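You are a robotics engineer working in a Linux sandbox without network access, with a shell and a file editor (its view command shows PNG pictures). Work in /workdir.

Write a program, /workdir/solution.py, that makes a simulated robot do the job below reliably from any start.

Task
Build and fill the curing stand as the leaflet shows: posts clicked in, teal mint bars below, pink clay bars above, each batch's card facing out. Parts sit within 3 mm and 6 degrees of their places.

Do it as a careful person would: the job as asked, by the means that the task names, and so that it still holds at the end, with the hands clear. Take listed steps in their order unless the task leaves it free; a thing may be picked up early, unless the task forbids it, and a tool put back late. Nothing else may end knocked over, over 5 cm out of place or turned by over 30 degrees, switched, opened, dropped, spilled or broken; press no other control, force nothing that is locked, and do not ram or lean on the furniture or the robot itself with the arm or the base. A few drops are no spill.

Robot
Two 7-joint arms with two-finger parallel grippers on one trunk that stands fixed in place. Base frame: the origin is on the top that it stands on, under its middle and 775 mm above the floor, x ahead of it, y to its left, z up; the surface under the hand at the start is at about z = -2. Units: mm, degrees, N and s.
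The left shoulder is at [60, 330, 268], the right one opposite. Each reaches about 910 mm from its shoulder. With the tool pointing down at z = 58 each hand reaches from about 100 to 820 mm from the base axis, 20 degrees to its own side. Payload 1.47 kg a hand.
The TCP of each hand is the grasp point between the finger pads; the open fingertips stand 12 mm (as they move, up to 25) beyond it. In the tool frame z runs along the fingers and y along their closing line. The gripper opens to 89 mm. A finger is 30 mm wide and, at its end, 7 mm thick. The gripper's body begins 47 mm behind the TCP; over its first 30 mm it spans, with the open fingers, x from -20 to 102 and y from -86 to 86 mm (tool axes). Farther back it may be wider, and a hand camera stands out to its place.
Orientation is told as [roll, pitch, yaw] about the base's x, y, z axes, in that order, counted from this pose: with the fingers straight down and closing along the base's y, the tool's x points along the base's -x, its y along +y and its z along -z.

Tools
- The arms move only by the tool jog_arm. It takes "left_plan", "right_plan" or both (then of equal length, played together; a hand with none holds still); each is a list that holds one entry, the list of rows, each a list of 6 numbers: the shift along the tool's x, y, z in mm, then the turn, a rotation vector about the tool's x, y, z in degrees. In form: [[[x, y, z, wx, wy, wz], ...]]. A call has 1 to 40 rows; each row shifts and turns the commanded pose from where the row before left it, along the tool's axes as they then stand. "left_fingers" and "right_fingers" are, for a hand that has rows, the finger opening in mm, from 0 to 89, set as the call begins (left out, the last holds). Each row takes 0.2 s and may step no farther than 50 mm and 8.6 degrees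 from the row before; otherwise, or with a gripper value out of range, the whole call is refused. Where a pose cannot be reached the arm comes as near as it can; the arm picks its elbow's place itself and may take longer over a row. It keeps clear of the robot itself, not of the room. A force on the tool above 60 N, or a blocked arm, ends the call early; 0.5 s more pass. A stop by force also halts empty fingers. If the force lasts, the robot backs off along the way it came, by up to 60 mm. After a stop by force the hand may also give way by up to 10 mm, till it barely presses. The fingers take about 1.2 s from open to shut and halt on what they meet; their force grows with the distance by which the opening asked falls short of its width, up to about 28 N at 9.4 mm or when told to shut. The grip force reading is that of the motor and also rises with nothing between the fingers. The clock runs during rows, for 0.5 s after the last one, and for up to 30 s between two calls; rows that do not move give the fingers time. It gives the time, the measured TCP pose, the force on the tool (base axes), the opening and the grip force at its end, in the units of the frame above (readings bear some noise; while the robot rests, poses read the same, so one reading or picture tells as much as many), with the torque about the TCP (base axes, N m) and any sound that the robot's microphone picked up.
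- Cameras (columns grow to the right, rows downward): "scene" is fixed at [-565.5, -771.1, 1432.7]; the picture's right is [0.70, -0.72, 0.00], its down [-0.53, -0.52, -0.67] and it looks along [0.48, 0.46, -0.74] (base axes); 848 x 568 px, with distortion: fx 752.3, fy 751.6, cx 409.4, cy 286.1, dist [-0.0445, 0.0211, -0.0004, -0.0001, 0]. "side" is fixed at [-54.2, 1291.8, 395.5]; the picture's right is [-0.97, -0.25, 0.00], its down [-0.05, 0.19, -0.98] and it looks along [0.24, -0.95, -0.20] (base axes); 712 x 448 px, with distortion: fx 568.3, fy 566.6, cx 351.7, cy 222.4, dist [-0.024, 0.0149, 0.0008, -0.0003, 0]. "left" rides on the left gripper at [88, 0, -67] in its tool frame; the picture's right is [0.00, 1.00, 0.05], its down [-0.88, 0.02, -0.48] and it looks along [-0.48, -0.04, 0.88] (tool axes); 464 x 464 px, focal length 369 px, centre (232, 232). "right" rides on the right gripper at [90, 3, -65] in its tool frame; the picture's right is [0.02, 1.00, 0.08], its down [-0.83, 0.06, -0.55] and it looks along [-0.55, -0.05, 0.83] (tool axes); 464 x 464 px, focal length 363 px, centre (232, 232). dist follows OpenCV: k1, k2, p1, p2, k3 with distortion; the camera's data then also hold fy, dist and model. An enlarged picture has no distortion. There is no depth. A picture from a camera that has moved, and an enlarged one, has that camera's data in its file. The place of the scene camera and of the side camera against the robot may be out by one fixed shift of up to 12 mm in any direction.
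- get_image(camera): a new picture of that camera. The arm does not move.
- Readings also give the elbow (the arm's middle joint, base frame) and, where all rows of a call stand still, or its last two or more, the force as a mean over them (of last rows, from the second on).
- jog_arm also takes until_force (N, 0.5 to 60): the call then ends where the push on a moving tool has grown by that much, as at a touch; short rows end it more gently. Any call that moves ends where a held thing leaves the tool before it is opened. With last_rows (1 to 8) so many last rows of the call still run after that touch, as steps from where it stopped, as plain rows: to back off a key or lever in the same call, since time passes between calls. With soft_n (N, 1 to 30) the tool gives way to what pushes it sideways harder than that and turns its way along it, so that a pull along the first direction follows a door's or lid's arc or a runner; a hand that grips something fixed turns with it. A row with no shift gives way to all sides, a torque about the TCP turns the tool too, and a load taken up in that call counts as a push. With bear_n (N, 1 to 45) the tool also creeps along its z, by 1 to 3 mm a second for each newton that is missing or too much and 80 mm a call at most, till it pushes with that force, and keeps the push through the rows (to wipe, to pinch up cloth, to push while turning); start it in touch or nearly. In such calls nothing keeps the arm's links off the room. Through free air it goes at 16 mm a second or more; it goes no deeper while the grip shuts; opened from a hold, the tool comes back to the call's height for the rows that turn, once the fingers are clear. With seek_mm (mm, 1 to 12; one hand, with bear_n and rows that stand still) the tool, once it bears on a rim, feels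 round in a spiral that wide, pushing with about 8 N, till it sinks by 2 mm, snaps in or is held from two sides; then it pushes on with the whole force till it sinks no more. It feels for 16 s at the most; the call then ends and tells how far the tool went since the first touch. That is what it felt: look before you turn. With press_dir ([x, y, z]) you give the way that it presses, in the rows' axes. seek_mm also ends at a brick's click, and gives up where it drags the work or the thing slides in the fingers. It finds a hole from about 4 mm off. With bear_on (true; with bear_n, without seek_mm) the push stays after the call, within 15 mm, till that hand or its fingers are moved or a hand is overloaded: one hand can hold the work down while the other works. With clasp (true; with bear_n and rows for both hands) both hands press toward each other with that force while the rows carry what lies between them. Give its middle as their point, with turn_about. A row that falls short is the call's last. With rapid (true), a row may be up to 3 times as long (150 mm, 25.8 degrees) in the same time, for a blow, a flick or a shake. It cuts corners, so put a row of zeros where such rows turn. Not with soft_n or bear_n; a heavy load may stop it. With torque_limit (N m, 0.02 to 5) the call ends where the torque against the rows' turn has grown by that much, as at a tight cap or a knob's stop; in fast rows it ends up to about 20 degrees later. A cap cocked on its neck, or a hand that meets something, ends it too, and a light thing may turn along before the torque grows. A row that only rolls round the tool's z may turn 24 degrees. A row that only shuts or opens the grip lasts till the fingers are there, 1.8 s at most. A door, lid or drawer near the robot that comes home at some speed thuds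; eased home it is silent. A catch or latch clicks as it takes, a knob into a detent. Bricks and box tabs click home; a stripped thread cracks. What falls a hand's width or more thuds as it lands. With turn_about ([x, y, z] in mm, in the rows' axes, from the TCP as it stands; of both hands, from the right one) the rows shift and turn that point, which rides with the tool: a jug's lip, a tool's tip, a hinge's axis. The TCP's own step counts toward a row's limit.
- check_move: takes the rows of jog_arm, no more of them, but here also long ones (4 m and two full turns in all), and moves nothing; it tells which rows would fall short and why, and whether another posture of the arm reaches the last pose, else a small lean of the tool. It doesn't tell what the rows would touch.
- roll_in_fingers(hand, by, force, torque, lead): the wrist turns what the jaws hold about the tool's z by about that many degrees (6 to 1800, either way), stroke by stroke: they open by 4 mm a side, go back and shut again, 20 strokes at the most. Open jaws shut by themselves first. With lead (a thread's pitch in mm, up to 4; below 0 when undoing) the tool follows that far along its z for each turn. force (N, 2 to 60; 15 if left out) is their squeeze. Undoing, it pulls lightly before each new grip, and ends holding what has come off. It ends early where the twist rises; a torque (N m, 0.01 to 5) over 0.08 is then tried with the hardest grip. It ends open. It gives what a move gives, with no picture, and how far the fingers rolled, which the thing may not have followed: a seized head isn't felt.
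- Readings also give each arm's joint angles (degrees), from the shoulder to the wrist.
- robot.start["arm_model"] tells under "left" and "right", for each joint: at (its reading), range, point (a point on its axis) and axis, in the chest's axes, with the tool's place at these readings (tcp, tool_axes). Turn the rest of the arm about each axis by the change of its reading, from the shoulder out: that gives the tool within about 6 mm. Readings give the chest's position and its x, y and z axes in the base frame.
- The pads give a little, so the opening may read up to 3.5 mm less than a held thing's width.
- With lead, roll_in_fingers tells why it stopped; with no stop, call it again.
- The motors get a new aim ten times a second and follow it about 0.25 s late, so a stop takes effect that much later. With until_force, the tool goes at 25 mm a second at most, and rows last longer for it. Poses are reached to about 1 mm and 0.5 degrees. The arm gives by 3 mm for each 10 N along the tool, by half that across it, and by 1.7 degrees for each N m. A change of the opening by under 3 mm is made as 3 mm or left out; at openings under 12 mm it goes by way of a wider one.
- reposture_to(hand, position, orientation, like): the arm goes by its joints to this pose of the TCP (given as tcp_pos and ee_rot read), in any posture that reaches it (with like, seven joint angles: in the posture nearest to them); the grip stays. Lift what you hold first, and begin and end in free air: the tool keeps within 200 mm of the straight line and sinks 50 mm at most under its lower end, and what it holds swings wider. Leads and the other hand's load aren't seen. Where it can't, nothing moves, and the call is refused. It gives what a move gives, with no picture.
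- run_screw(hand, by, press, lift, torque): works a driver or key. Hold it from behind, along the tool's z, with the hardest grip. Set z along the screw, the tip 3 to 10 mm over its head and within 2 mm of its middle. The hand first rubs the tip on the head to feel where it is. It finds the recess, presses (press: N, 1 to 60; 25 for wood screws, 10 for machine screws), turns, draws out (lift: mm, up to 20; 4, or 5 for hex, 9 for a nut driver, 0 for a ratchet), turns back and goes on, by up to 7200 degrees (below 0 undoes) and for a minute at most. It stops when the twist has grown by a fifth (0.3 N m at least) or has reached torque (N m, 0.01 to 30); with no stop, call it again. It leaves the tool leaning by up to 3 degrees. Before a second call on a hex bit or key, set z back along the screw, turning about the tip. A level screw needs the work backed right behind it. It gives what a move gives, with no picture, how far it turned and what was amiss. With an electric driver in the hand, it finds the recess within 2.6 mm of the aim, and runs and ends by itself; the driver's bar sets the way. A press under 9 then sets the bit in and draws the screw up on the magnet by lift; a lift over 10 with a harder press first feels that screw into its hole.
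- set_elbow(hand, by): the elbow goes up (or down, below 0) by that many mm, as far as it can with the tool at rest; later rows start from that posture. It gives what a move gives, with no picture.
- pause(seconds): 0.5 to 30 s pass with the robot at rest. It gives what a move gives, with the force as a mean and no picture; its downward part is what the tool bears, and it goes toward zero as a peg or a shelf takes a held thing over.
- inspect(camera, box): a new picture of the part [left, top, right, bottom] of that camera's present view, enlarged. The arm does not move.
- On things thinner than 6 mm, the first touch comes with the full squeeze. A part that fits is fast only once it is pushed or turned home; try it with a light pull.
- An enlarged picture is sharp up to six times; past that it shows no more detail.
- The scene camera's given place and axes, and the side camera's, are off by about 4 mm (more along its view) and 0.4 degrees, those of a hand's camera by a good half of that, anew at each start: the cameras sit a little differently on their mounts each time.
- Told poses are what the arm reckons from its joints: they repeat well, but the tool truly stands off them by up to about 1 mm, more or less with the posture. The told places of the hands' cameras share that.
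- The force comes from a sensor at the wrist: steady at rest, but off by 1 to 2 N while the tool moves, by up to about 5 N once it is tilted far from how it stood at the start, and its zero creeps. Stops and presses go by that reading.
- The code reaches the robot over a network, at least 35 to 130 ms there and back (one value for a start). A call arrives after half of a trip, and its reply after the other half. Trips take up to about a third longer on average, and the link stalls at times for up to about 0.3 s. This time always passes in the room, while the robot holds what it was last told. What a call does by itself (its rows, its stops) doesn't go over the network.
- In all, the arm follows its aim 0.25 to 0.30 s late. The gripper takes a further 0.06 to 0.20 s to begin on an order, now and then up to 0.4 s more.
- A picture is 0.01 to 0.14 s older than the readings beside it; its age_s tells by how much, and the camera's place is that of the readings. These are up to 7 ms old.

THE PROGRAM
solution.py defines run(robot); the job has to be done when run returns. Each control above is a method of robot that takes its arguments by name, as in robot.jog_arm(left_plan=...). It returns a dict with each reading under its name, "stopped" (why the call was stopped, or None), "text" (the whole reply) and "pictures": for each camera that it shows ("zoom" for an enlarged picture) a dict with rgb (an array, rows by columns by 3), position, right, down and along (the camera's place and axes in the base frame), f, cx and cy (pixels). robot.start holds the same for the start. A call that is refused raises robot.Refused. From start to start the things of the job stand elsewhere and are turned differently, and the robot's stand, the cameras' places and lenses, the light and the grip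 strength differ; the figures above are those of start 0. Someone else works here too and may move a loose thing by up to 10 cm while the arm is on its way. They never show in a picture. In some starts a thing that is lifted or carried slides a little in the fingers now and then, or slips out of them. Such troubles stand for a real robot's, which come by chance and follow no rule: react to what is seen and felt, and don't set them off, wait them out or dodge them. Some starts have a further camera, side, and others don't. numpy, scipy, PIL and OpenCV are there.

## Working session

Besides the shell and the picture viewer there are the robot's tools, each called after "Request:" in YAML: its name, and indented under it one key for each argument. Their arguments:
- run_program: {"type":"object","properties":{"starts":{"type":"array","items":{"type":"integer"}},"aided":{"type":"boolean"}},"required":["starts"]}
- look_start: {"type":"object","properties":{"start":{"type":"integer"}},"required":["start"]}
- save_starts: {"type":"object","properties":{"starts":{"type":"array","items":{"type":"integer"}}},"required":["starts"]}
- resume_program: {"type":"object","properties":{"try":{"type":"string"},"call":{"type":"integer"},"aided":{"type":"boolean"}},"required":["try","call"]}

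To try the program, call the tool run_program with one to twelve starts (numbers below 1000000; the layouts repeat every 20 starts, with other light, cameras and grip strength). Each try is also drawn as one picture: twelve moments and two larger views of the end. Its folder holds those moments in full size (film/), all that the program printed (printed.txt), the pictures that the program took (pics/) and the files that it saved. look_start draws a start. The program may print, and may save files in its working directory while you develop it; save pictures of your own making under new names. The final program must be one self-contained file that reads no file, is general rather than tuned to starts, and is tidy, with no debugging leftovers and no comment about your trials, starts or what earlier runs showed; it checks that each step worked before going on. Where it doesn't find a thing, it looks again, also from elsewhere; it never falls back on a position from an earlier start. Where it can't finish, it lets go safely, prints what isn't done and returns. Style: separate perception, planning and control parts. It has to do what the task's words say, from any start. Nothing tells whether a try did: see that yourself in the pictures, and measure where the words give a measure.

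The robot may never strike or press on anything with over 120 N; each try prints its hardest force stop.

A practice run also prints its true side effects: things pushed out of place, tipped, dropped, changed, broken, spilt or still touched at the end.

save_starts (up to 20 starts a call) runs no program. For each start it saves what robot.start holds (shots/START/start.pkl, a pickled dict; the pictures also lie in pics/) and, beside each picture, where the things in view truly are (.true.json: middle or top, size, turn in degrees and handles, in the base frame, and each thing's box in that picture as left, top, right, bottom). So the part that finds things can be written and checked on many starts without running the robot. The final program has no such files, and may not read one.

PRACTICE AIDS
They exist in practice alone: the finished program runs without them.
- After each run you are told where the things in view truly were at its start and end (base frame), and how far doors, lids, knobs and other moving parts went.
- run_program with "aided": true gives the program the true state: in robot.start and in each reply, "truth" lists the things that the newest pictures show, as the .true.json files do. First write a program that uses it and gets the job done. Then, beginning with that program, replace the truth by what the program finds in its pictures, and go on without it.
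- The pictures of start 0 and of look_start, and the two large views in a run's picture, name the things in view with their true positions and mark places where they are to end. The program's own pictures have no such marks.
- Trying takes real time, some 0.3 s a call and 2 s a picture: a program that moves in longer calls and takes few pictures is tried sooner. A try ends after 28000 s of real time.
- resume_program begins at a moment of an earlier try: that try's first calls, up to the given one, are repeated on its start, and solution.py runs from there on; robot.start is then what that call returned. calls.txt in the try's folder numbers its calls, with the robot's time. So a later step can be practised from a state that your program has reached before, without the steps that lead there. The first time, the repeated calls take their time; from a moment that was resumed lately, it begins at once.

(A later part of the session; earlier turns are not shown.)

```bash
cd /workdir && cat src/62_pilot.py src/33_search.py
```

```text
class Pilot:
    """Moves one arm at a time through free space, with the other one parked."""

    def __init__(self, rig):
        self.rig = rig
        self.scene = self.planner = None

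    def adopt(self, scene):
        arms = self.rig.arms
        self.scene = scene
        self.planner = Planner(scene, {arm.hand: arm.chain for arm in arms}, {arm.hand: arm.shunned for arm in arms})

    def space(self, arm):
        other = self.rig.other(arm)
        obstacles = self.scene.obstacles() if self.scene else UNSEEN_ROOM
        return Space(arm.chain, obstacles, other.chain.body(other.joints), arm.load, arm.shunned)

    def travel(self, arm, posture):
        """Takes the arm to a posture. One that it cannot get to is shunned from then on."""
        for _ in range(2):
            there = abs(posture - arm.joints).max() < 1
            route = [] if there else self.space(arm).route(arm.joints, posture, arm.shape, arm.visited[-8:])
            halt = posture if route is None else next((joints for joints in route if not self.swing(arm, joints)), None)
            if halt is None:
                arm.visited += route
                return
            arm.shunned.append(halt)
        raise Trouble(f"the {arm.hand} arm found no free way")

    def swing(self, arm, joints, halvings=2):
        """Turns all joints evenly and tells whether that worked. A way that bows far or is declined is gone in parts."""
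        tools = arm.chain.tool(even_turn(arm.joints, joints))
        path = tools[:, :3, 3]
        chord = np.linspace(path[0], path[-1], len(path))
        if np.linalg.norm(path - chord, axis=1).max() < 170 and path[:, 2].min() > chord[:, 2].min() - 35:
            reply = arm.reposture(joints)
            if reply is not None:
                return not reply["stopped"]
            if not halvings:
                return arm.follow(tools[1:])
            halvings -= 1
        return all(self.swing(arm, part, halvings) for part in ((arm.joints + joints) / 2, joints))

    def park(self, arm):
        self.travel(arm, self.planner.parked[arm.hand])

    def hover(self, arm, reach, opening):
        self.park(self.rig.other(arm))
        self.travel(arm, reach.posture)
        arm.set_fingers(opening)

    def face(self, arm, target, distance, angles):
        """Turns the hand's camera on a target from one of several directions, each a heading and a slant."""
        space, sight, options = self.space(arm), unit([0, -0.15, 1]), []
        along = arm.mount.pose[:3, :3] @ sight
        for yaw, lean in angles:
            pose = tool_pose([0, 0, 0], yaw, heading([along[2], -along[0]]) - lean)
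            pose = shift(*target - apply(pose @ arm.mount.pose, distance * sight)) @ pose
            if space.obstacles.gaps(pose, arm.shape)[0] > 15:
                posture, cost = space.posture([pose], arm.joints)
                options += [(cost + abs(lean - angles[0][1]) / 10, posture)] if cost < 6 else []
        for _, posture in sorted(options, key=lambda option: option[0])[:3]:
            with suppress(Trouble):
                self.travel(arm, posture)
                arm.set_fingers(FULL_OPENING)
                return True
        return False


UNSEEN_ROOM = Obstacles([Box.spanning(np.eye(4), (-1500, -1500, -40), (1500, 1500, 180))])
FROM_ABOVE = list(itertools.product(range(0, 360, 45), (0, 22)))


class Lookout:
    """Takes the pictures from which the scene is known."""
    SURVEY_SPOTS = np.array([(170, -270, 0), (170, 20, 0), (380, 200, 0), (480, 40, 0), (450, -250, 0)], float)

    def __init__(self, pilot):
        self.pilot, self.rig = pilot, pilot.rig
        self.sides = dict(zip(self.rig.arms, (-1, 1)))
        self.not_found = {}

    def get_to_know(self):
        base, views = self.measure_base()
        scene = Scene(base)
        scene.survey(views)
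        self.pilot.adopt(scene)
        return scene

    def measure_base(self):
        """Finds and measures the base and corrects the cameras on it. Gives the base and views of the whole table."""
        base, views, fingertips = self.find_base()
        self.pilot.adopt(Scene(base))
        wide, close = views + self.survey_views(), []
        for turned in (0, 35, -35):
            for arm in self.rig.arms:
                self.study_base(arm, turned, wide, close)
            measured = calibrate(calibrate(base, wide, fingertips, (10, 6, 3)), wide + close, fingertips, (3, 1.5, 1))
            if all(support(measured, [view for view in close if view.mount is arm.mount]) > 0.6 for arm in self.rig.arms):
                return measured, wide
            for arm in self.rig.arms:
                arm.mount.correction = np.eye(4)
        raise Trouble("the base could not be measured")

    def find_base(self):
        views, fingertips = [], []
        for ahead, aside, yaw in ((400, 130, 25), (330, 300, 0), (480, 200, 45)):
            for arm, side in self.sides.items():
                if self.pilot.face(arm, np.array([ahead, -side * aside, 0]), 600, [(side * yaw, 16)]):
                    views.append(arm.view())
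            fingertips = fingertips or [pair for arm in self.rig.arms for pair in arm.fingertip_views()]
            base = find_base(views)
            if base:
                return calibrate(base, views, fingertips, (10, 6, 3, 1.5)), views, fingertips
        raise Trouble("the base is not in sight")

    def study_base(self, arm, turned, wide, close):
        """Adds views of the whole base and of both of its ends from several sides."""
        ground = self.pilot.scene.ground
        self.pilot.park(self.rig.other(arm))
        for around, lean in ((20, 25), (90, 30), (160, 0), (90, -20)):
            yaw = heading(ground[:3, 1]) + self.sides[arm] * around + turned
            if self.pilot.face(arm, apply(ground, 20 * EZ), 410, [(yaw + extra, lean) for extra in (0, 20, -20)]):
                wide.append(arm.view())
                close += [arm.view(apply(ground, [end, 0, 20]) + 60 * BALL_POINTS) for end in (-150, 150)]

    def survey_views(self, scatter=0.0):
        views = []
        for arm, side in self.sides.items():
            self.pilot.park(self.rig.other(arm))
            for spot in self.SURVEY_SPOTS * [side, 1, 1]:
                target = apply(self.pilot.scene.ground, spot + CHANCE.uniform(-scatter, scatter, 3) * [1, 1, 0])
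                if self.pilot.face(arm, target, 520, FROM_ABOVE):
                    views.append(arm.view())
        return views

    def views_around(self, point):
        """Views of a place from up to four sides."""
        views, first = [], CHANCE.uniform(0, 90)
        for arm in sorted(self.rig.arms, key=lambda arm: abs(np.linalg.norm((point - arm.chain.shoulder)[:2]) - 380)):
            for yaw in first + np.arange(0, 360, 90) if len(views) < 3 else []:
                with suppress(Trouble):
                    self.pilot.park(self.rig.other(arm))
                if self.pilot.face(arm, point, 430, [(yaw, 20), (yaw + 180, -20), (yaw + 30, 12)]):
                    views.append(arm.view())
        return views

    def look_around(self, point):
        scene = self.pilot.scene
        point = np.r_[point[:2], scene.floor + 40]
        self.update(self.views_around(point), point)

    def find_missing(self, needed):
        """Looks for what is newly missing or needed now: where it was last seen, and then all over the table."""
        scene = self.pilot.scene

        def sought():
            return [name for name, count in scene.missing().items() if name == needed or count > self.not_found.get(name, 0)]

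        for name in sought():
            if name in scene.last_seen and name in sought():
                self.look_around(scene.last_seen[name])
        if sought():
            self.update(self.survey_views(scatter=70), None)
        self.not_found = scene.missing()

    def update(self, views, around):
        scene = self.pilot.scene
        for thing in list(scene.things):
            if around is None or np.linalg.norm((thing.position - around)[:2]) < 200:
                scene.confirm(thing, views)
        for tumbled in (False, True) if views else ():
            scene.find_missing(views, around, tumbled)


# ======================================================================================
# Perception: searching for things
# ======================================================================================

class Volume:
    """A grid of points in a cuboid, each with the mean of what the views say about it."""
    SPACING = np.array([3.0, 3.0, 4.0])

    def __init__(self, views, opinion, area):
        self.frame = area.pose @ shift(*-area.size / 2) @ np.diag([*self.SPACING, 1])
        self.to_cells = np.linalg.inv(self.frame)
        counts = (area.size / self.SPACING).astype(int) + 1
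        sums = np.zeros((*counts[::-1], 2), np.float32)
        for view in views:
            weight = view.clear * view.cover([area.grown(8)])
            picture = np.dstack([cv2.GaussianBlur(opinion(view.colours()), (0, 0), 1.0) * weight, weight])
            matrix = view.matrix @ self.frame
            for level, layer in enumerate(sums if weight.any() else []):
                plane = np.c_[matrix[:, :2], matrix[:, 2] * level + matrix[:, 3]]
                layer += cv2.warpPerspective(picture, plane, counts[:2], flags=cv2.INTER_LINEAR | cv2.WARP_INVERSE_MAP)
        self.values, self.seen = sums.T
        np.divide(self.values, self.seen, out=self.values, where=self.seen > 1)

    def at(self, points):
        cells = np.rint(apply(self.to_cells, points)).astype(int)
        inside = ((cells >= 0) & (cells < self.values.shape)).all(-1)
        return inside * self.values[tuple(np.moveaxis(cells * inside[..., None], -1, 0))]

    @cached_property
    def filled(self):
        return apply(self.frame, np.argwhere(self.values > 0.3))

    def empty(self, boxes):
        """No guess will start from inside these cuboids."""
        for box in boxes:
            self.filled = self.filled[box.distance(self.filled) > 0]

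    def guesses(self, shape, turns, floor=None):
        """Poses at which the shape fills the volume and stands out, best first. With a floor, it rests on that."""
        inside, outside = shape.probes
        found = []
        for turned in turns:
            within, around = apply(turned, inside), apply(turned, outside)
            spots = np.concatenate([self.filled - probe for probe in within[[0, -1]]])
            if floor is None:
                spots = spots[::1 + len(spots) // 800]
            else:
                height = floor - shape.underside(turned)
                spots = spots[abs(spots[:, 2] - height) <= self.SPACING[2] / 2] * [1, 1, 0] + height * EZ
            for every in (len(within) // 4, 1):
                fill = self.at(spots[:, None] + within[every // 2::every]).mean(1)
                spots, fill = spots[fill > 0.35], fill[fill > 0.35]
            scores = fill - 0.6 * self.at(spots[:, None] + around).mean(1)
            while len(scores) and scores.max() > 0.55:
                best = spots[scores.argmax()]
                found.append((scores.max(), shift(*best) @ turned))
                apart = np.linalg.norm(spots - best, axis=1) > 18
                spots, scores = spots[apart], scores[apart]
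        poses = []
        for _, pose in sorted(found, key=lambda entry: -entry[0]):
            if all(np.linalg.norm(origin(pose) - origin(other)) > 16 for other in poses):
                poses.append(pose)
        return poses

    def score(self, thing):
        within, around = (self.at(apply(thing.pose, probes)).mean() for probes in thing.shape.probes)
        return within - 0.6 * around


def overlap(boxes, others):
    """How deep two sets of cuboids reach into each other; below zero they are apart."""
    return -Obstacles(others).gaps(np.eye(4), boxes)[0]


LIKELY, SURE = 0.8, 1.0
ANY_TURNS = np.array([turn(*vector) for vector in Rotation.random(1600, random_state=0).as_rotvec(degrees=True)])


def search(kind, views, area, floor, scene, most):
    """Up to so many things of a kind in the area: standing on the floor or, with no floor, in a seat or lying anyhow."""
    solids = scene.screens()
    volume = Volume(views, lambda colours: colours.evidence(kind.colour), area)
    volume.empty(solids)
    if floor is None:
        spreads, groups, seats = (LOOSE,), np.array_split(ANY_TURNS, 8), scene.seats(kind.name)
    else:
        spreads, seats = (kind.shape.RESTING, LOOSE), []
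        groups = [[turn(z=yaw) @ stance for yaw in yaws] for stance, yaws in kind.shape.STANCES]
    rated = []
    for poses in itertools.chain([[seat.pose for seat in seats]], (volume.guesses(kind.shape, turns, floor) for turns in groups)):
        poses = [pose for pose in poses if overlap(kind.at(pose).cores, solids) < 9]
        sighted = [(pose, [view for view in views if in_sight(kind.at(pose), view, solids) > 0.2]) for pose in poses[:20]]
        sighted.sort(key=lambda entry: (len(entry[1]) < 2, -volume.score(kind.at(entry[0]))))
        for (pose, near), turned in itertools.product(sighted[:2 * most + 1], kind.shape.LOOKALIKES):
            rating, thing = best_fit(kind.at(pose @ turned), near, solids, spreads)
            if 0.4 < rating < 0.65 and len(near) > 1:
                rating, thing = best_fit(thing, near, solids, spreads)
            if scene.bears(thing):
                rated.append((rating + 0.4 * volume.score(thing) - 0.3 / max(len(near), 1) ** 2, thing))
        if len(best_apart(rated, solids, SURE)) >= most:
            break
    return best_apart(rated, solids, LIKELY)[:most]


def best_apart(rated, solids, least):
    """The things that are rated well enough, best first, without those that reach into a better one."""
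    found = []
    for rating, thing in sorted(rated, key=lambda entry: -entry[0]):
        if rating > least and overlap(thing.cores, solids + [box for other in found for box in other.boxes]) < 4:
            found.append(thing)
    return found


def read_card(card, views, screens, former=None):
    """The batch that a card is seen to be printed for, and its pose. Where the print is hidden, a former pose decides."""
    faces, reds = [], [view.colours().redness for view in views]
    for flip in card.shape.FLIPS:
        pose = card.pose @ turn_about(origin(card.shape.boxes[0].pose), *flip)
        points, total, redness = apply(pose, card.shape.COLOURED * card.shape.scale), 0.0, 0.0
        for view, red in zip(views, reds):
            facing = max(unit(origin(pose) - view.eye) @ pose[:3, 1] - 0.15, 0)
            weights = facing * view.shows(points) * ~hidden(view.eye, points, screens)
            redness += weights @ view.sample(red, view.project(points))
            total += weights.sum()
        as_before = 0.0 if former is None else 0.005 * pose[:3, 0] @ former[:3, 0]
        faces.append(((abs(redness) - card.shape.PALEST * total) / (total + 1) + as_before, redness, pose))
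    coloured, redness, pose = max(faces, key=lambda face: face[0])
    return ("clay" if redness > 0 else "mint") if coloured > 0.006 else None, pose


def find_base(views):
    """The rough place and scale of the base on the top that the robot stands on, or None."""
    volume = Volume(views, lambda colours: colours.evidence("wood"), Box.spanning(np.eye(4), (50, -750, 0), (900, 750, 9)))
    solid = ndimage.uniform_filter(volume.values[:, :, 1], 35)
    cells = np.argwhere(solid > max(solid.max() - 0.25, 0.3))[::2]
    spots = apply(volume.frame, np.c_[cells, np.full(len(cells), 2.2)])
    best, base = 0.8, None
    for size in np.arange(0.78, 1.2, 0.04) if len(spots) else []:
        shape = Base(np.array([size, size, 1]))
        for yaw in range(-180, 0, 3):
            within, around = (volume.at(spots[:, None] + apply(turn(z=yaw), probes)).mean(1) for probes in shape.probes)
            scores = within - 0.6 * around
            if scores.max() > best:
                best, base = scores.max(), Thing("base", shape, "wood", level_pose(spots[scores.argmax()], yaw))
    return base


def measure_brink(views, frame, roughly):
    """How far the table top reaches along the x of a frame on it."""
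    brink = Thing("brink", Brink(), "table", frame @ shift(x=roughly))
    return step_between(frame, fit(brink, views, np.array([10, 0.01, 0.01, 0.01, 0.01, 0.01]), None, (16, 8, 4, 2)).pose)[0]


def find_table(views, ground):
    """The table top as a slab, square to the frame on it under the base."""
    half = np.array([900.0, 750.0, 0.0])
    bare = Volume(views, lambda colours: colours.table, Box(ground, 2 * half))
    light = Volume(views, lambda colours: colours.light, Box(ground, 2 * half))
    unseen = bare.seen[:, :, 0] < 0.9
    xs, ys = (np.arange(count) * 3.0 - start for count, start in zip(unseen.shape, half))

    def edge(places, share, least):
        beyond = places[(places > least) & (share.filled(0) < 0.4)]
        return beyond.min(initial=places.max())

    shares = np.ma.array(bare.values[:, :, 0], mask=unseen)
    across = shares[:, abs(ys + 50) < 280].mean(1)
    left, right = (side * measure_brink(views, ground @ turn(z=90 - 90 * side), edge(side * xs, across, 450)) for side in (-1, 1))
    inner = (xs > left) & (xs < right)
    profile = np.ma.median(np.ma.array(light.values[:, :, 0], mask=unseen)[inner & (abs(xs) > 330)], axis=0).filled(9)
    rise = ndimage.gaussian_filter1d(np.minimum(profile, 0.6), 1.5, order=1)
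    rise = rise * (ys > 250)
    back = ys[np.argmax(rise > 0.4 * rise.max())]
    return Box.spanning(ground, (left, -edge(-ys, shares[inner].mean(0), 350), -40), (right, back, 0))


def find_leaflet(views, ground):
    """Cuboids around the leaflet, which leans back behind the base."""
    paper = Volume(views, lambda colours: colours.white, Box.spanning(ground, (-450, 20, 0), (450, 330, 240)))
    xs, lines = np.arange(-420.0, 421.0, 3.0), []
    for yaw, back in itertools.product(range(-12, 13), range(70, 260, 3)):
        frame = ground @ shift(y=back) @ turn(z=yaw)
        behind, before = (paper.at(apply(frame, lattice(xs, [y], [0]))) for y in (4, -4))
        lines.append(((behind - before).sum(), frame))
    foot = max(lines, key=lambda line: line[0])[1]
    sheets = []
    for lean in range(8, 39):
        white = paper.at(apply(foot @ turn(x=-lean), lattice(xs, [0], range(20, 220, 8)))).reshape(len(xs), -1).mean(1)
        sheets.append(((np.diff(white) ** 2).sum(), lean, white))
    _, lean, white = max(sheets, key=lambda sheet: sheet[0])
    labels, _ = ndimage.label(ndimage.binary_closing(white > 0.55, np.ones(31)))
    if not labels.any():
        return []
    left, right = xs[labels == np.bincount(labels[labels > 0]).argmax()][[0, -1]]
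    return [Box.spanning(foot @ turn(x=-lean), (left - 5, -2, 0), (right + 5, 110, 0.78 * (right - left)))]


def find_clutter(views, area, known):
    """Cuboids around whatever stands in the area besides the known things."""
    volume = Volume(views, lambda colours: cv2.morphologyEx(colours.table, cv2.MORPH_OPEN, np.ones((7, 7))), area)
    solid = (volume.seen > 1.9) & (volume.values * volume.seen < 0.6)
    columns = solid[:, :, 8:14].all(2)
    cells = np.argwhere(columns)
    for level in (5, 40):
        points = apply(volume.frame, np.c_[cells, np.full(len(cells), level)])
        columns[tuple(cells.T)] &= Obstacles(known).distances(points).min(1) > 14
    labels, count = ndimage.label(ndimage.binary_opening(columns, np.ones((6, 6))))
    boxes = []
    for label in range(1, count + 1):
        cells = np.argwhere(labels == label)
        levels = 8 + np.cumprod(solid[labels == label][:, 8:].mean(0) > 0.15).sum()
        low, high = np.r_[cells.min(0) - 3, 0] * volume.SPACING, np.r_[cells.max(0) + 3, levels + 2] * volume.SPACING
        boxes.append(Box.spanning(area.pose @ shift(*-area.size / 2), low, high))
    return boxes
```

```bash
cd /workdir && ls runs/041_start205 runs/041_start205/pics | head -80; cat dev/lib.py; cat dev/tail_log.py
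```

```text
runs/041_start205:
calls.txt
film
film.png
log.pkl
pics
printed.txt
solution.py

runs/041_start205/pics:
000_left.json
000_left.png
000_right.json
000_right.png
000_scene.json
000_scene.png
000_side.json
000_side.png
001_left.json
001_left.png
002_right.json
002_right.png
005_right.json
005_right.png
007_zoom.json
007_zoom.png
008_zoom.json
008_zoom.png
011_zoom.json
011_zoom.png
012_zoom.json
012_zoom.png
014_zoom.json
014_zoom.png
015_zoom.json
015_zoom.png
017_zoom.json
017_zoom.png
018_zoom.json
018_zoom.png
025_left.json
025_left.png
028_left.json
028_left.png
032_left.json
032_left.png
035_left.json
035_left.png
039_left.json
039_left.png
045_right.json
045_right.png
049_right.json
049_right.png
052_right.json
052_right.png
056_right.json
056_right.png
060_right.json
060_right.png
066_left.json
066_left.png
067_zoom.json
067_zoom.png
068_zoom.json
068_zoom.png
072_left.json
072_left.png
073_zoom.json
073_zoom.png
074_zoom.json
074_zoom.png
077_left.json
077_left.png
078_zoom.json
078_zoom.png
079_zoom.json
079_zoom.png
083_left.json
083_left.png
import glob,pickle,sys,os,time
_skip=os.environ.get('SKIP','')
for _f in sorted(glob.glob('/workdir/src/*.py')):
    exec(compile(open(_f).read(),_f,'exec'))
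np.set_printoptions(precision=2,suppress=True,linewidth=170)
def load_data(path):
    D=pickle.load(open(path,'rb')); mounts={}; V=[]
    for tag,hand,d in D['views']:
        v=View.__new__(View); v.__dict__.update(d); v.mount=mounts.setdefault(hand,Mount(d['mount'])) if hand else Mount(); v.tag=tag; v.hand=hand; V.append(v)
    D['views']=V; D['mounts']=mounts; D['start']=int(path.split('start')[1].split('/')[0]); return D
def data_paths():
    d={}
    for p in sorted(glob.glob('/workdir/runs/*/data.pkl')): d[int(p.split('start')[1].split('/')[0])]=p
    return dict(sorted(d.items()))
def sheet(ims,cols,name='v/a.png',sc=1.0):
    h,w=ims[0].shape[:2]; ims=[cv2.resize(i if i.ndim==3 else np.dstack([i]*3),(int(w*sc),int(h*sc)),interpolation=cv2.INTER_AREA if sc<1 else cv2.INTER_CUBIC) for i in ims]
    while len(ims)%cols: ims.append(ims[0]*0)
    cv2.imwrite('/workdir/'+name,np.vstack([np.hstack(ims[i:i+cols]) for i in range(0,len(ims),cols)])[:,:,::-1])
def load_cal(s):
    D=load_data(data_paths()[s]); pose,scale,corr=pickle.load(open('/workdir/dev/cal.pkl','rb'))[s]
    for h in corr: D['mounts'][h].correction=corr[h]
    D['base']=Thing('base',Base(scale),'wood',pose); return D
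def overlay(v,things,sc=1.0,boxes=()):
    im=cv2.resize(v.rgb,None,fx=sc,fy=sc,interpolation=cv2.INTER_CUBIC)
    for t in things:
        m=Matches(v,t,1.5)
        for q,a in zip((m.pixels+.5)*sc-.5,m.agreement()): cv2.circle(im,tuple((q*8).round().astype(int)),8,(255,255,0) if a>.5 else (255,0,255),-1,cv2.LINE_AA,3)
    for b in boxes:
        c=(v.project(b.corners())+.5)*sc-.5
        if abs(c).max()>5000: continue
        for i in range(8):
            for k in (1,2,4):
                if not i&k: cv2.line(im,tuple((c[i]*8).astype(int)),tuple((c[i|k]*8).astype(int)),(0,160,255),1,cv2.LINE_AA,3)
    return im
View.__setstate__ = lambda v, d: v.__dict__.update(d, likenesses={})
import types as _types
_m=_types.ModuleType('sol'); _m.__dict__.update(globals()); sys.modules['sol']=_m
def load(p): return pickle.load(open(p if p.startswith('/') else glob.glob('/workdir/runs/'+p)[0],'rb'))
_st=pickle.load(open('/workdir/shots/0/start.pkl','rb')); CHAINS={h:Chain(_st['arm_model'][h],np.array(_st['chest position'])) for h in HANDS}
def upgrade(S,V=None):
    if not hasattr(S,'surroundings'):
        S.last_held={}; lo,hi=S.extent; S.table=Box.spanning(S.ground,(lo[0]+2.7,lo[1],-40),(hi[0]-2.7,hi[1],0)); (left,_),(right,back)=S.extent
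        S.surroundings=[S.wall]+[Box.spanning(S.ground,(e+np.sign(e)*g,-900,-100),(3*e,back,t)) for e in (left,right) for g,t in ((42,-22),(270,160))]
        for n,b in zip(('mint card','clay card'),[b for b in S.clutter if b.size[0]>3*b.size[1] and b.size[2]<20]):
            S.last_held[n]=b.pose
            S.clutter.remove(b); S.fixtures+=[w.moved(b.pose@shift(z=-3*S.scale[2])) for w in WaitingCard(S.scale).block_walls]
        for n in S.missing():
            if 'card' in n: S.last_held.setdefault(n,S.base.pose)
    if not hasattr(S,'cups'): S.cups=[b for b in S.clutter if b.size[2]<30]; S.clutter=[b for b in S.clutter if b.size[2]>=30]
    if not isinstance(S.last_seen,dict): S.last_seen={n:S.last_seen for n in S.missing() if S.last_seen is not None}
    S.surroundings=[Box(b.pose,b.size-[14,0,.5]) if abs(b.size[2]-78)<.1 else b for b in S.surroundings]
    return S


import pickle, time, traceback, types, zlib, base64, sys as _sys
np.set_printoptions(precision=1, suppress=True, linewidth=200)
_run = run
_S = {'n': 0, 'truth': [], 'calls': 0, 'log': [], 't': 0}
_m = types.ModuleType('sol'); _m.__dict__.update(globals()); _sys.modules['sol'] = _m
for _c in list(globals().values()):
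    if isinstance(_c, type) and _c.__module__ == __name__: _c.__module__ = 'sol'
View.__getstate__ = lambda v: {k: x for k, x in v.__dict__.items() if k not in ('clear', 'smooth', 'likenesses')}
View.__setstate__ = lambda v, d: v.__dict__.update(d, likenesses={})
RESUME = None
def _overlay(v, things, screens=()):
    im = v.rgb.copy()
    for t in things:
        m = Matches(v, t, 1.5, screens)
        for q, a in zip(m.pixels, m.agreement()): cv2.circle(im, tuple((q*8).round().astype(int)), 8, (255,255,0) if a > .5 else (255,0,255), -1, cv2.LINE_AA, 3)
    return im
def upgrade(S,V=None):
    if not hasattr(S,'surroundings'):
        S.last_held={}; lo,hi=S.extent; S.table=Box.spanning(S.ground,(lo[0]+2.7,lo[1],-40),(hi[0]-2.7,hi[1],0)); (left,_),(right,back)=S.extent
        S.surroundings=[S.wall]+[Box.spanning(S.ground,(e+np.sign(e)*g,-900,-100),(3*e,back,t)) for e in (left,right) for g,t in ((42,-22),(270,160))]
        for n,b in zip(('mint card','clay card'),[b for b in S.clutter if b.size[0]>3*b.size[1] and b.size[2]<20]):
            S.last_held[n]=b.pose
            S.clutter.remove(b); S.fixtures+=[w.moved(b.pose@shift(z=-3*S.scale[2])) for w in WaitingCard(S.scale).block_walls]
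        for n in S.missing():
            if 'card' in n: S.last_held.setdefault(n,S.base.pose)
    if not hasattr(S,'cups'): S.cups=[b for b in S.clutter if b.size[2]<30]; S.clutter=[b for b in S.clutter if b.size[2]>=30]
    if not isinstance(S.last_seen,dict): S.last_seen={n:S.last_seen for n in S.missing() if S.last_seen is not None}
    S.surroundings=[Box(b.pose,b.size-[14,0,.5]) if abs(b.size[2]-78)<.1 else b for b in S.surroundings]
    return S

def run(robot):
    g = globals(); t0 = time.time()
    state = pickle.loads(zlib.decompress(base64.b64decode(RESUME))) if RESUME else None
    if state:
        for k, v in state['start'].items(): robot.start.setdefault(k, v)
        _S['calls'] = state['call']
    for n in ('get_image', 'inspect', 'jog_arm', 'reposture_to', 'pause', 'check_move', 'set_elbow'):
        def w(f, n=n):
            def h(**k):
                try: r = f(**k)
                except robot.Refused as e:
                    _S['log'].append((_S['calls'], n, k, str(e)))
                    print('   REFUSED', n, _S['calls'], str(e)[:200]); raise
                _S['calls'] += 1
                _S['log'].append((_S['calls'], n, k, {a: b for a, b in r.items() if a != 'pictures'}))
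                if 'truth' in r and n in ('get_image', 'inspect'): _S['truth'] = r['truth']
                if 'time' in r: _S['t'] = r['time']
                hd = [l for l in r['text'].split('\n') if l.startswith('heard')]
                if hd or (r.get('stopped') and 'as much as was asked' not in r['stopped']): print('   !!', n, _S['calls'], '' if 'as much as' in str(r.get('stopped')) else r.get('stopped'), hd)
                if 'seek_mm' in k: print('   seek', [l for l in r['text'].split('\n') if not l.startswith(('left', 'right', 'time', 'chest'))])
                return r
            return h
        setattr(robot, n, w(getattr(robot, n)))
    bf = g['best_fit']; fih = g['fit_in_hand']
    def fit_in_hand(thing, view, screens, pads):
        f = fih(thing, view, screens, pads)
        return report(support(f, [view], screens), f, thing, [view], screens, None, pads)[1]
    g['fit_in_hand'] = fit_in_hand
    def best_fit(thing, views, screens, *a):
        return report(*bf(thing, views, screens, *a), thing, views, screens, *a)
    def report(r, f, thing, views, screens, *a):
        who = _sys._getframe(2).f_code.co_name
        if who in ('confirm', 'check_hold'):
            who2 = _sys._getframe(3).f_code.co_name; e = ''
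            tt = [x for x in _S['truth'] if thing.name.replace(' bar', ' soap') in x['name'] and 'centre' in x]
            if tt and len(views) == 1 and thing.name != 'post':
                c = apply(f.pose, np.array({'upper shelf': [0,-8,10.5], 'post': [0,0,-40.5]}.get(f.name, [0,0,21*('card' in f.name)]))*f.shape.scale)
                x = min(tt, key=lambda x: np.linalg.norm(c-x['centre'])); e = 'err %s tilt %s' % (c-x['centre'], x['tilt'])
            _S['n'] += 1
            print('   fit%d' % _S['n'], who2, thing.name, len(views), '%.2f' % r, step_between(thing.pose, f.pose), e)
            if len(views) == 1 and who2 != 'update':
                cv2.imwrite('f%03d.jpg' % _S['n'], _overlay(views[0], [f], screens)[:, :, ::-1])
                pickle.dump((views, thing, screens, a), open('f%03d.pkl' % _S['n'], 'wb'))
        return r, f
    g['best_fit'] = best_fit
    sty = g['staying']
    def staying(thing, views, screens):
        r = sty(thing, views, screens); f = _sys._getframe(1)
        if f.f_code.co_name == 'is_between_fingers': print('   close', thing.name, '%.2f' % r, 'needed %.2f' % f.f_locals['needed'], 'LOW' * int(r <= f.f_locals['needed']))
        return r
    g['staying'] = staying
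    prs = g['press']
    def press(arm, force, done):
        n = len(_S['log']); prs(arm, force, done)
        F = np.array([r[arm.hand + '_force'] for _, _, _, r in _S['log'][n:]])
        print('   press', len(F), 'Fz %.0f side %.0f' % (F[:, 2].max(), np.linalg.norm(F[:, :2], axis=1).max()), done())
    g['press'] = press
    ft = g['fit']
    def fit(thing, views, spread, *a, **k):
        f = ft(thing, views, spread, *a, **k)
        if spread is ARM_ERROR: print('   rack', step_between(thing.pose, f.pose), '%.2f' % support(f, views, a[-1]))
        return f
    g['fit'] = fit
    def wrapm(cls, n, before=None, after=None):
        f = getattr(cls, n)
        def h(self, *a, **k):
            if before: before(self, *a, **k)
            r = f(self, *a, **k)
            if after: after(self, r, *a, **k)
            return r
        setattr(cls, n, h)
    wrapm(Transfer, 'take', lambda s, *a, **k: print('TAKE', s.thing.name, s.arm.hand, s.thing.position.round(), 'w%.0f slant %.0f cost %.1f' % (s.width, slant(s.picking.reach.tool), s.picking.cost), 'call', _S['calls'], 't', _S['t'], 'real %.0f' % (time.time()-t0)))
    drw = g['draw']
    def draw(pilot, st, needed):
        t = st.thing; print('DRAW', t.name, st.hand, t.middle, '>', t.at(st.goal).middle, 'turn %.0f slant %.0f' % (wrap(heading(st.goal[:3,0])-heading(t.pose[:3,0])), slant(st.reach.tool)), 'call', _S['calls'], 't', _S['t']); drw(pilot, st, needed)
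    g['draw'] = draw
    def snap(job, *a, **k):
        pickle.dump(dict(scene=job.scene, busy=job.busy_hand, call=_S['calls'], mounts=[a.mount.correction for a in job.rig.arms], joints=[a.joints for a in job.rig.arms],
                         start={k: v for k, v in robot.start.items() if k in ('arm_model', 'chest position')}), open('state%04d.pkl' % _S['calls'], 'wb'))
    wrapm(Job, 'step', snap)
    def sl(s, r, pose, *a, **k):
        if 'until_force' in k and r['stopped']: print('   touch', _sys._getframe(2).f_code.co_name, 'rest', (origin(s.pose)-origin(pose)), 'F', s.force, 'w', s.opening)
        elif not s.is_at(pose, 2.5) and 'bear_n' not in k and _sys._getframe(2).f_code.co_name != 'press': print('   OFF', _sys._getframe(2).f_code.co_name, _S['calls'], step_between(pose, s.pose), s.joints, s.force)
    wrapm(Arm, 'slide', None, sl)
    def rt(s, r, start, goal, shape, *a):
        if r is None or len(r) > 3:
            _S['n'] += 1; print('   ROUTE r%03d' % _S['n'], r and len(r), start, goal); pickle.dump((s, start, goal, shape), open('r%03d.pkl' % _S['n'], 'wb'))
    wrapm(Space, 'route', None, rt)
    wrapm(Trouble, '__init__', lambda s, *a: print('   TROUBLE', _S['calls'], *a))
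    for k, f in list(SEATING.items()):
        def h(arm, thing, held, tool, depth, *a, f=f):
            r = f(arm, thing, held, tool, depth, *a); print('   seat', r, step_between(tool, arm.pose), 'F', arm.force); return r
        SEATING[k] = h
    def fb(s, views, around=None, tumbled=False):
        if not tumbled and _S.get('sv'):
            _S['n'] += 1; print('  saved s%03d' % _S['n']); pickle.dump((s, views, around), open('s%03d.pkl' % _S['n'], 'wb'))
        elif not tumbled: pickle.dump((s, views, around), open('survey.pkl', 'wb'))
        _S['sv'] = 1
    wrapm(Scene, 'find_missing', fb, lambda s, r, views, around=None, tumbled=False: print('  searched', len(views), around, tumbled, 'missing', s.missing()))
    wrapm(Lookout, 'get_to_know', None, lambda s, sc: print('SCENE', sc.scale.round(3).tolist(), sc.base.position, [step_between(np.eye(4), a.mount.correction) for a in s.rig.arms], len(sc.clutter), 'real %.0f' % (time.time()-t0)))
    if state:
        def known(s):
            for arm, c in zip(s.rig.arms, state['mounts']): arm.mount.correction = c
            _S['sv'] = 1; s.pilot.adopt(upgrade(state['scene'])); return state['scene']
        Lookout.get_to_know = known
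    try: g.get('experiment', _run)(robot)
    except Exception: traceback.print_exc(file=_sys.stdout)
    if _S['truth']:
        tt = {}
        for _, n, _, r in _S['log'][-40:]:
            for x in (r.get('truth') or [] if not isinstance(r, str) else []): tt[x['name']] = x
        for x in robot.get_image(camera='scene').get('truth') or []: tt[x['name']] = x
        print('TILTS', [(k, x['tilt']) for k, x in tt.items()])
    pickle.dump(_S['log'], open('log.pkl', 'wb'))
    print(' ' * 3000)
```

```bash
cd /workdir && cat src/30_view.py src/31_colours.py src/32_fit.py
```

```text
# ======================================================================================
# Perception: pictures
# ======================================================================================

def camera_pose(picture):
    left, _, right = np.linalg.svd(np.c_[picture["right"], picture["down"], picture["along"]])
    pose = shift(*picture["position"])
    pose[:3, :3] = left @ right
    return pose


@dataclass(eq=False)
class Mount:
    """Where a camera is told to sit on its hand, and the correction found for that."""
    told: np.ndarray = field(default_factory=lambda: np.eye(4))
    correction: np.ndarray = field(default_factory=lambda: np.eye(4))

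    @property
    def pose(self):
        return self.told @ self.correction


class View:
    """A picture without distortion, with its camera and the parts of the robot that it shows."""

    def __init__(self, picture, robot_balls, mount=None, opening=None):
        self.focal = np.array([picture["f"], picture.get("fy", picture["f"])], float)
        self.centre = np.array([picture["cx"], picture["cy"]]) - 0.5
        self.rgb = np.ascontiguousarray(picture["rgb"], np.uint8)
        if np.any(picture.get("dist", 0)):
            self.rgb = cv2.undistort(self.rgb, self.lens, np.array(picture["dist"], float))
        self.size = np.array(self.rgb.shape[1::-1])
        self.told = camera_pose(picture)
        self.mount = mount or Mount()
        self.opening = opening
        self.robot_balls = robot_balls
        self.likenesses = {}

    @property
    def lens(self):
        return np.c_[np.diag([*self.focal, 0.0])[:, :2], [*self.centre, 1.0]]

    @property
    def on_hand(self):
        return self.opening is not None

    @property
    def pose(self):
        return self.told @ self.mount.correction

    @property
    def eye(self):
        return origin(self.pose)

    @property
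    def tool(self):
        return self.told @ inverse(self.mount.told)

    @property
    def matrix(self):
        """From points in the base frame to pixels, both homogeneous."""
        return self.lens @ inverse(self.pose)[:3]

    def project(self, points):
        local = apply(inverse(self.pose), points)
        return local[..., :2] / np.maximum(local[..., 2:], 1e-3) * self.focal + self.centre

    def sample(self, image, pixels):
        """Values of an image at pixel positions of any shape; zero outside."""
        flat = np.clip(pixels, -9, 9999).astype(np.float32).reshape(-1, 2)
        padded = np.resize(flat, (-(-max(len(flat), 1) // 1024), 1024, 2))
        values = cv2.remap(image, padded, None, cv2.INTER_LINEAR)
        return values.reshape(-1, *image.shape[2:])[:len(flat)].reshape(pixels.shape[:-1] + image.shape[2:])

    def paint(self, canvas, points, value=1):
        """Fills the outline of the convex body that has these points."""
        local = apply(inverse(self.pose), points)
        front, behind = local[local[:, 2] >= 15], local[local[:, 2] < 15]
        if len(front) and len(behind):
            share = (front[:, None, 2:] - 15) / (front[:, None, 2:] - behind[:, 2:])
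            front = np.r_[front, (front[:, None] + share * (behind - front[:, None])).reshape(-1, 3)]
        if len(front):
            pixels = front[:, :2] / front[:, 2:] * self.focal + self.centre
            cv2.fillConvexPoly(canvas, cv2.convexHull(np.round(pixels * 8).astype(np.int32)), value, shift=3)
        return canvas

    def cover(self, boxes):
        """Which pixels the boxes cover."""
        canvas = np.zeros(self.rgb.shape[:2], np.uint8)
        for box in boxes:
            self.paint(canvas, box.corners())
        return canvas

    @cached_property
    def clear(self):
        """One where the picture does not show the robot."""
        own = finger_boxes(self.opening) + hand_boxes(self.opening)[-2:] if self.on_hand else []
        robot = self.cover([box.grown(1.0).moved(self.tool) for box in own])
        for ball in self.robot_balls:
            if np.linalg.norm(ball[:3] - self.eye) > 1.2 * ball[3]:
                self.paint(robot, ball[:3] + 1.15 * ball[3] * BALL_POINTS)
        robot[[0, -1]] = robot[:, [0, -1]] = 1
        return (1 - robot).astype(np.float32)

    def shows(self, points):
        return self.sample(self.clear, self.project(points)) > 0.99

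    @cached_property
    def smooth(self):
        """The picture without its grain, in 256ths of a level."""
        return cv2.GaussianBlur(self.rgb.astype(np.uint16) * 256, (0, 0), 0.9)

    def colours(self):
        return Colours(self.rgb, self.clear)

    def likeness(self, colour, pixels):
        """From 0 to 1, how well the picture fits a colour at pixel positions."""
        if colour not in self.likenesses:
            self.likenesses[colour] = np.uint8(255 * getattr(self.colours(), colour))
        return self.sample(self.likenesses[colour], pixels) / 255


BALL_POINTS = unit([step for step in itertools.product((-1, 0, 1), repeat=3) if any(step)])


def hidden(eye, points, boxes):
    """Which points lie behind or inside one of the boxes, seen from the eye."""
    poses, halves = stack_boxes(boxes)
    starts = np.einsum("ki,kij->jk", eye - poses[:, :3, 3], poses[:, :3, :3])[..., None]
    ways = poses[:, :3, :3].transpose(2, 0, 1) @ (points - eye).T + 1e-9
    low, high = (-halves.T[..., None] - starts) / ways, (halves.T[..., None] - starts) / ways
    enter, leave = np.minimum(low, high).max(0), np.maximum(low, high).min(0)
    return ((enter < leave) & (enter < 1) & (leave > 0)).any(0)


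def ramp(values, zero, one):
    return np.clip((values - zero) / (one - zero), 0, 1).astype(np.float32)


class Colours:
    """How well each pixel fits each material, once the grey table has set the white balance."""

    def __init__(self, rgb, clear):
        logs = np.log(cv2.GaussianBlur(rgb.astype(np.float32), (0, 0), 0.8) + 6)
        tint, light = -np.diff(logs, axis=2), logs.mean(2)
        used = clear[::4, ::4] > 0
        tints, lights, cast = tint[::4, ::4][used], light[::4, ::4][used], np.zeros(2)
        for radius in (0.3, 0.15, 0.1):
            apart = np.linalg.norm(tints - cast, axis=1)
            grey = apart <= max(radius, np.percentile(apart, 2))
            cast = np.median(tints[grey], 0)
        self.red, self.yellow = np.moveaxis(tint - cast, 2, 0)
        self.light = light - float(min(np.percentile(lights[grey], 30), np.log(105)))
        self.chroma = np.hypot(self.red, self.yellow)

    @cached_property
    def table(self):
        return ramp(self.chroma, 0.17, 0.09) * ramp(self.light, 0.75, 0.5)

    @cached_property
    def white(self):
        return ramp(self.chroma, 0.27, 0.17) * ramp(self.light, 0.45, 0.7)

    @cached_property
    def mint(self):
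        return np.maximum(ramp(self.red, -0.06, -0.22), 0.6 * self.white)

    @cached_property
    def clay(self):
        pink = ramp(self.red, 0.07, 0.18) * ramp(self.yellow - 0.45 * self.red, 0.14, 0.06)
        return np.maximum(pink * ramp(self.light + 2 * self.chroma, 0.3, 0.6), 0.6 * self.white)

    @cached_property
    def wood(self):
        return ramp(self.chroma, 0.14, 0.26) * ramp(self.yellow - 0.8 * self.red, 0.0, 0.1) * ramp(self.red, 0.0, 0.08)

    @cached_property
    def brown(self):
        warm = ramp(self.red, 0.08, 0.18) * ramp(self.yellow - 0.3 * self.red, -0.02, 0.06)
        return warm * ramp(self.light + 1.5 * self.yellow, 0.85, 0.55)

    @cached_property
    def streak(self):
        """Thin pale lines, such as the edge of a card."""
        raised_light = cv2.morphologyEx(self.light, cv2.MORPH_TOPHAT, np.ones((9, 9)))
        return cv2.dilate(ramp(raised_light, 0.15, 0.4) * ramp(self.chroma, 0.4, 0.25), np.ones((2, 2)))

    @cached_property
    def redness(self):
        """Below zero for green. Deep shade takes on the colour of what is near, so it counts as grey."""
        return self.red * ramp(self.light, -0.35, -0.05)

    @cached_property
    def card(self):
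        return np.max([self.mint, self.clay, self.white, self.streak], axis=0)

    def evidence(self, colour):
        """From 1 for that colour to -1 for bare table; other things, which may hide it, lie between."""
        fit = getattr(self, colour)
        return fit - (1 - fit) * (0.3 + 0.7 * self.table)


# ======================================================================================
# Perception: fitting shapes to the edges in pictures
# ======================================================================================

SCATTER = np.r_[np.zeros((1, 6)), np.random.default_rng(0).normal(size=(250, 6))]
SETTLED = np.array([1.5, 1.5, 1.0, 2.0, 2.0, 2.0])
ASKEW = np.array([8.0, 8.0, 1.5, 3.0, 3.0, 10.0])
LOOSE = np.array([8.0, 8.0, 8.0, 12.0, 12.0, 12.0])
STEADY = np.array([0.8, 0.3, 0.8, 0.3, 0.8, 0.3])
SAGGED = np.array([0.8, 0.3, 2.0, 0.3, 0.8, 0.3])
SLID = np.array([8.0, 0.3, 8.0, 0.3, 15.0, 0.3])
ROLLED = np.array([2.0, 2.0, 3.0, 5.0, 3.0, 0.5])
FAR_SLIDES = [(x, 0, z, 0, pitch, 0) for x, z, pitch in itertools.product((-16, 0, 16), (0, 12), (-50, -25, 0, 25, 50))]


class Matches:
    """The steps in a picture that lie near the edges of a thing, with their distances in mm."""

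    def __init__(self, view, thing, reach, screens=()):
        edges = thing.shape.edges(apply(inverse(thing.pose), view.eye))
        points = apply(thing.pose, edges.points)
        tangents, outward = (vectors @ thing.pose[:3, :3].T for vectors in (edges.tangents, edges.outward))
        normals = unit(np.cross(tangents, points - view.eye))
        normals[(normals * outward).sum(1) < 0] *= -1
        seen = view.shows(points) & view.shows(points + 1.5 * normals)
        seen[seen] = ~hidden(view.eye, points[seen], [box.grown(-0.9) for box in thing.screens] + list(screens))
        self.view, self.points, self.normals, self.outline = view, points[seen], normals[seen], outward[seen].any(1)
        self.importance = 0.25 + 0.75 * self.outline
        self.pixels = view.project(self.points)
        across = view.project(self.points + self.normals) - self.pixels
        self.pixel_size = 1 / np.maximum(np.linalg.norm(across, axis=1), 1e-3)
        self.offsets, self.strengths = self.steps(unit(across), reach, thing.colour)

    def steps(self, across, reach, colour):
        count = int(np.clip(reach / self.pixel_size.min(initial=9), 3, 45)) + 3
        ticks = np.arange(-count, count + 1)
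        lines = self.pixels[:, None] + ticks[:, None] * across[:, None]
        values = self.view.sample(self.view.smooth, lines) / np.float32(256)
        slope = np.linalg.norm(values[:, 2:] - values[:, :-2], axis=2)[:, 1:-1]
        before, here, after = slope[:, :-2], slope[:, 1:-1], slope[:, 2:]
        peaks = (here > before) & (here >= after)
        offsets = ticks[3:-3] + peaks * 0.5 * (before - after) / np.minimum(before - 2 * here + after, -1e-6)
        strengths = ramp(here, 5, 25)
        if self.outline.any():
            inside = self.view.likeness(colour, lines[self.outline])
            strengths[self.outline] *= 0.08 + 0.92 * ramp(inside[:, :-6] - inside[:, 6:], 0.05, 0.5)
        return offsets * self.pixel_size[:, None], strengths * peaks

    def targets(self, moved, blur):
        """For points that have moved by so much: the step that each is drawn to, and how surely."""
        blur = np.maximum(blur, 0.7 * self.pixel_size)[:, None]
        weights = self.strengths * np.exp(-0.5 * ((self.offsets - moved[:, None]) / blur) ** 2)
        total = weights.sum(1) + 1e-9
        targets = (weights * self.offsets).sum(1) / total
        doubt = (weights * ((self.offsets - targets[:, None]) / blur) ** 2).sum(1) / total
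        return targets, total / (total + 0.25), doubt

    def agreement(self):
        """For each point, from 0 to 1, how well a step lies right on it."""
        return np.minimum(self.targets(np.zeros(len(self.points)), 0.6)[1] / 0.75, 1)

    def merit(self, moved, blur):
        """For each column of moves, how many points come to lie near a step."""
        width = max(blur / np.median(self.pixel_size), 1.0)
        near = ndimage.gaussian_filter1d(self.strengths, width, axis=1, mode="constant") * 2.5 * width
        cells = np.rint(moved / self.pixel_size[:, None]).astype(int) + near.shape[1] // 2
        near = np.take_along_axis(np.pad(near, ((0, 0), (1, 1))), np.clip(cells + 1, 0, near.shape[1] + 1), 1)
        return self.importance @ (near / (near + 0.5))

    def levers(self, frame):
        """How far each point moves across its edge for each of the six nudges of a frame."""
        twists = np.radians(np.cross(self.points - origin(frame), self.normals))
        return np.c_[self.normals @ frame[:3, :3], twists @ frame[:3, :3]]


def solve_matches(matches, levers, spread, pull, reach, guess=0.0):
    """The change of the unknowns that lays the edges on the steps, with pull expected within spread.

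    An outline may look a little wide or narrow in each picture, which is solved for as well.
    """
    count = len(spread)
    rows = [np.c_[lever, np.outer(match.outline * match.pixel_size, swell)]
            for match, lever, swell in zip(matches, levers, np.eye(len(matches)))]
    stiffness = 1 / np.r_[spread, np.full(len(matches), 0.35)] ** 2
    pull, change = np.r_[pull, np.zeros(len(matches))], np.zeros(len(stiffness))
    change[:count] = guess
    for blur in np.geomspace(reach / 2, reach / 6, 5):
        normal, drive = np.diag(stiffness), stiffness * pull
        for match, row in zip(matches, rows):
            target, trust, doubt = match.targets(row @ change, blur)
            trust = trust / (1 + 12 * doubt)
            weight = trust * min(1, 40 / (trust.sum() + 1)) / (0.15 ** 2 + (0.4 * match.pixel_size) ** 2)
            normal, drive = normal + row.T @ (weight[:, None] * row), drive + row.T @ (weight * target)
        change = np.linalg.solve(normal, drive)
    return change[:count]


def fit(thing, views, spread, frame=None, reaches=(6.0, 3.0, 1.5), screens=()):
    """The thing moved onto its edges in the views. It may be off by about spread along and about the frame's axes."""
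    frame = levelled(thing.pose) if frame is None else frame
    start, moved = inverse(frame) @ thing.pose, np.zeros(6)
    for reach in reaches:
        matches = [match for match in (Matches(view, thing, reach, screens) for view in views) if len(match.points)]
        levers, guess = [match.levers(frame @ shift(*moved[:3])) for match in matches], np.zeros(6)
        if matches and reach == reaches[0]:
            extent = np.minimum(spread, 0.5 * reach / np.maximum(abs(np.concatenate(levers)).max(0), 1e-3))
            for share in (1.0, 0.4):
                trials = guess + share * SCATTER * extent
                merits = sum(match.merit(lever @ trials.T, share * reach / 5) for match, lever in zip(matches, levers))
                guess = trials[np.argmax(merits * (1 - 0.01 * ((trials / spread) ** 2).sum(1)))]
            reach = reach / 2
        moved += solve_matches(matches, levers, spread, -moved, reach, guess)
        thing = thing.at(frame @ nudge(moved) @ start)
    return thing


def support(thing, views, screens=()):
    """The share of the thing's edges in sight that the views confirm; outlines count most."""
    matches = [Matches(view, thing, 1.5, screens) for view in views]
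    return sum(match.importance @ match.agreement() for match in matches) / (3 + sum(match.importance.sum() for match in matches))


def best_fit(thing, views, screens, spreads, frame=None):
    """The support and the fit nearest to the guess, unless one from a wider search does clearly better."""
    rating, best = -1.0, thing
    for spread, reaches in itertools.product(spreads, ((6.0, 3.0, 1.5), (14.0, 7.0, 3.0, 1.5))):
        if rating < 0.85:
            other = fit(thing, views, spread, frame, reaches, screens)
            other_rating = support(other, views, screens)
            if other_rating > rating + 0.08:
                rating, best = other_rating, other
    return rating, best


def fit_in_hand(thing, view, screens, pads):
    """A held thing as the view shows it. It may have sagged or turned between the pads; a card shows too little for that."""
    def attempt(start, step, spread, reaches, doubt):
        fitted = fit(start.at(pads @ nudge(step) @ inverse(pads) @ start.pose), [view], spread, pads, reaches, screens)
        return support(fitted, [view], screens) - doubt, fitted

    def best():
        return max(attempts, key=lambda entry: entry[0])

    attempts = [attempt(thing, np.zeros(6), STEADY, (6.0, 3.0, 1.5), 0.0)]
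    if not isinstance(thing.shape, Card):
        down = np.r_[unit(-pads[2, :3] * [1, 0, 1]), 0, 0, 0]
        attempts += [attempt(thing, sag * down, SAGGED, (4.0, 1.5), 0.02 + sag / 400) for sag in range(4, 21, 4)]
        attempts += [attempt(best()[1], np.zeros(6), SLID, reaches, 0.08) for reaches in ((6.0, 3.0, 1.5), (14.0, 7.0, 3.0, 1.5))]
        if isinstance(thing.shape, Shelf):
            attempts += [attempt(thing, 4 * down + (0, 0, 0, roll, 0, 0), ROLLED, (8.0, 4.0, 1.5), 0.08)
                         for roll in (-18, -7, 7, 18)]
        if best()[0] < 0.5:
            attempts += [attempt(thing, step, SLID, (10.0, 5.0, 3.0, 1.5), 0.15) for step in FAR_SLIDES]
    return best()[1]


def staying(thing, views, screens):
    """The support for the thing being still at its place."""
    return support(fit(thing, views, SETTLED, None, (3.0, 1.5), screens), views, screens)


def in_sight(thing, view, screens):
    """The share of the thing's edges that the view would show."""
    edges = thing.shape.edges(apply(inverse(thing.pose), view.eye))
    return len(Matches(view, thing, 1.5, screens).points) / max(len(edges.points), 1)


def presence(thing, views):
    """From 1, where the views show the thing's colour at its place, to -1 for bare table."""
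    points = apply(thing.pose, thing.shape.probes[0])
    return np.mean([view.sample(view.colours().evidence(thing.colour) * view.clear, view.project(points)) for view in views])


def calibrate(base, views, fingertips, reaches):
    """Finds place and scale of the base and corrects the cameras' mounts.

    The views show the base. The fingertips are pairs of a view and the fingers in it.
    """
    mounts = list(dict.fromkeys(view.mount for view, _ in fingertips))
    spread = np.r_[20, 20, 20, 0.03, 0.03, 5, 0.1, 0.1, np.tile([2.0, 2.0, 3.5, 0.25, 0.25, 0.25], len(mounts)),
                   np.full(3 * len(views), 0.5)]
    for reach in reaches:
        matches = [Matches(view, thing, reach) for view, thing in [(view, base) for view in views] + fingertips]
        levers = []
        for match, chosen in zip(matches, np.eye(len(matches), len(views))):
            stretch = apply(inverse(base.pose), match.points) * (match.normals @ base.pose[:3, :3]) / base.shape.scale
            of_base = np.c_[match.levers(base.pose), stretch[:, :2].sum(1), stretch[:, 2]] * chosen.sum()
            of_mounts = [-match.levers(match.view.pose) * (mount is match.view.mount) for mount in mounts]
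            levers.append(np.hstack([of_base, *of_mounts, np.kron(chosen, match.normals)]))
        pull = np.concatenate([step_between(base.pose, levelled(base.pose)), 1 - base.shape.scale[1:],
                               *(step_between(mount.correction, np.eye(4)) for mount in mounts), np.zeros(3 * len(views))])
        change = solve_matches(matches, levers, spread, pull, reach)
        base = Thing(base.name, Base(base.shape.scale + change[[6, 6, 7]]), base.colour, base.pose @ nudge(change))
        for index, mount in enumerate(mounts):
            mount.correction = mount.correction @ nudge(change[8 + 6 * index:])
    return base.at(levelled(base.pose))
```

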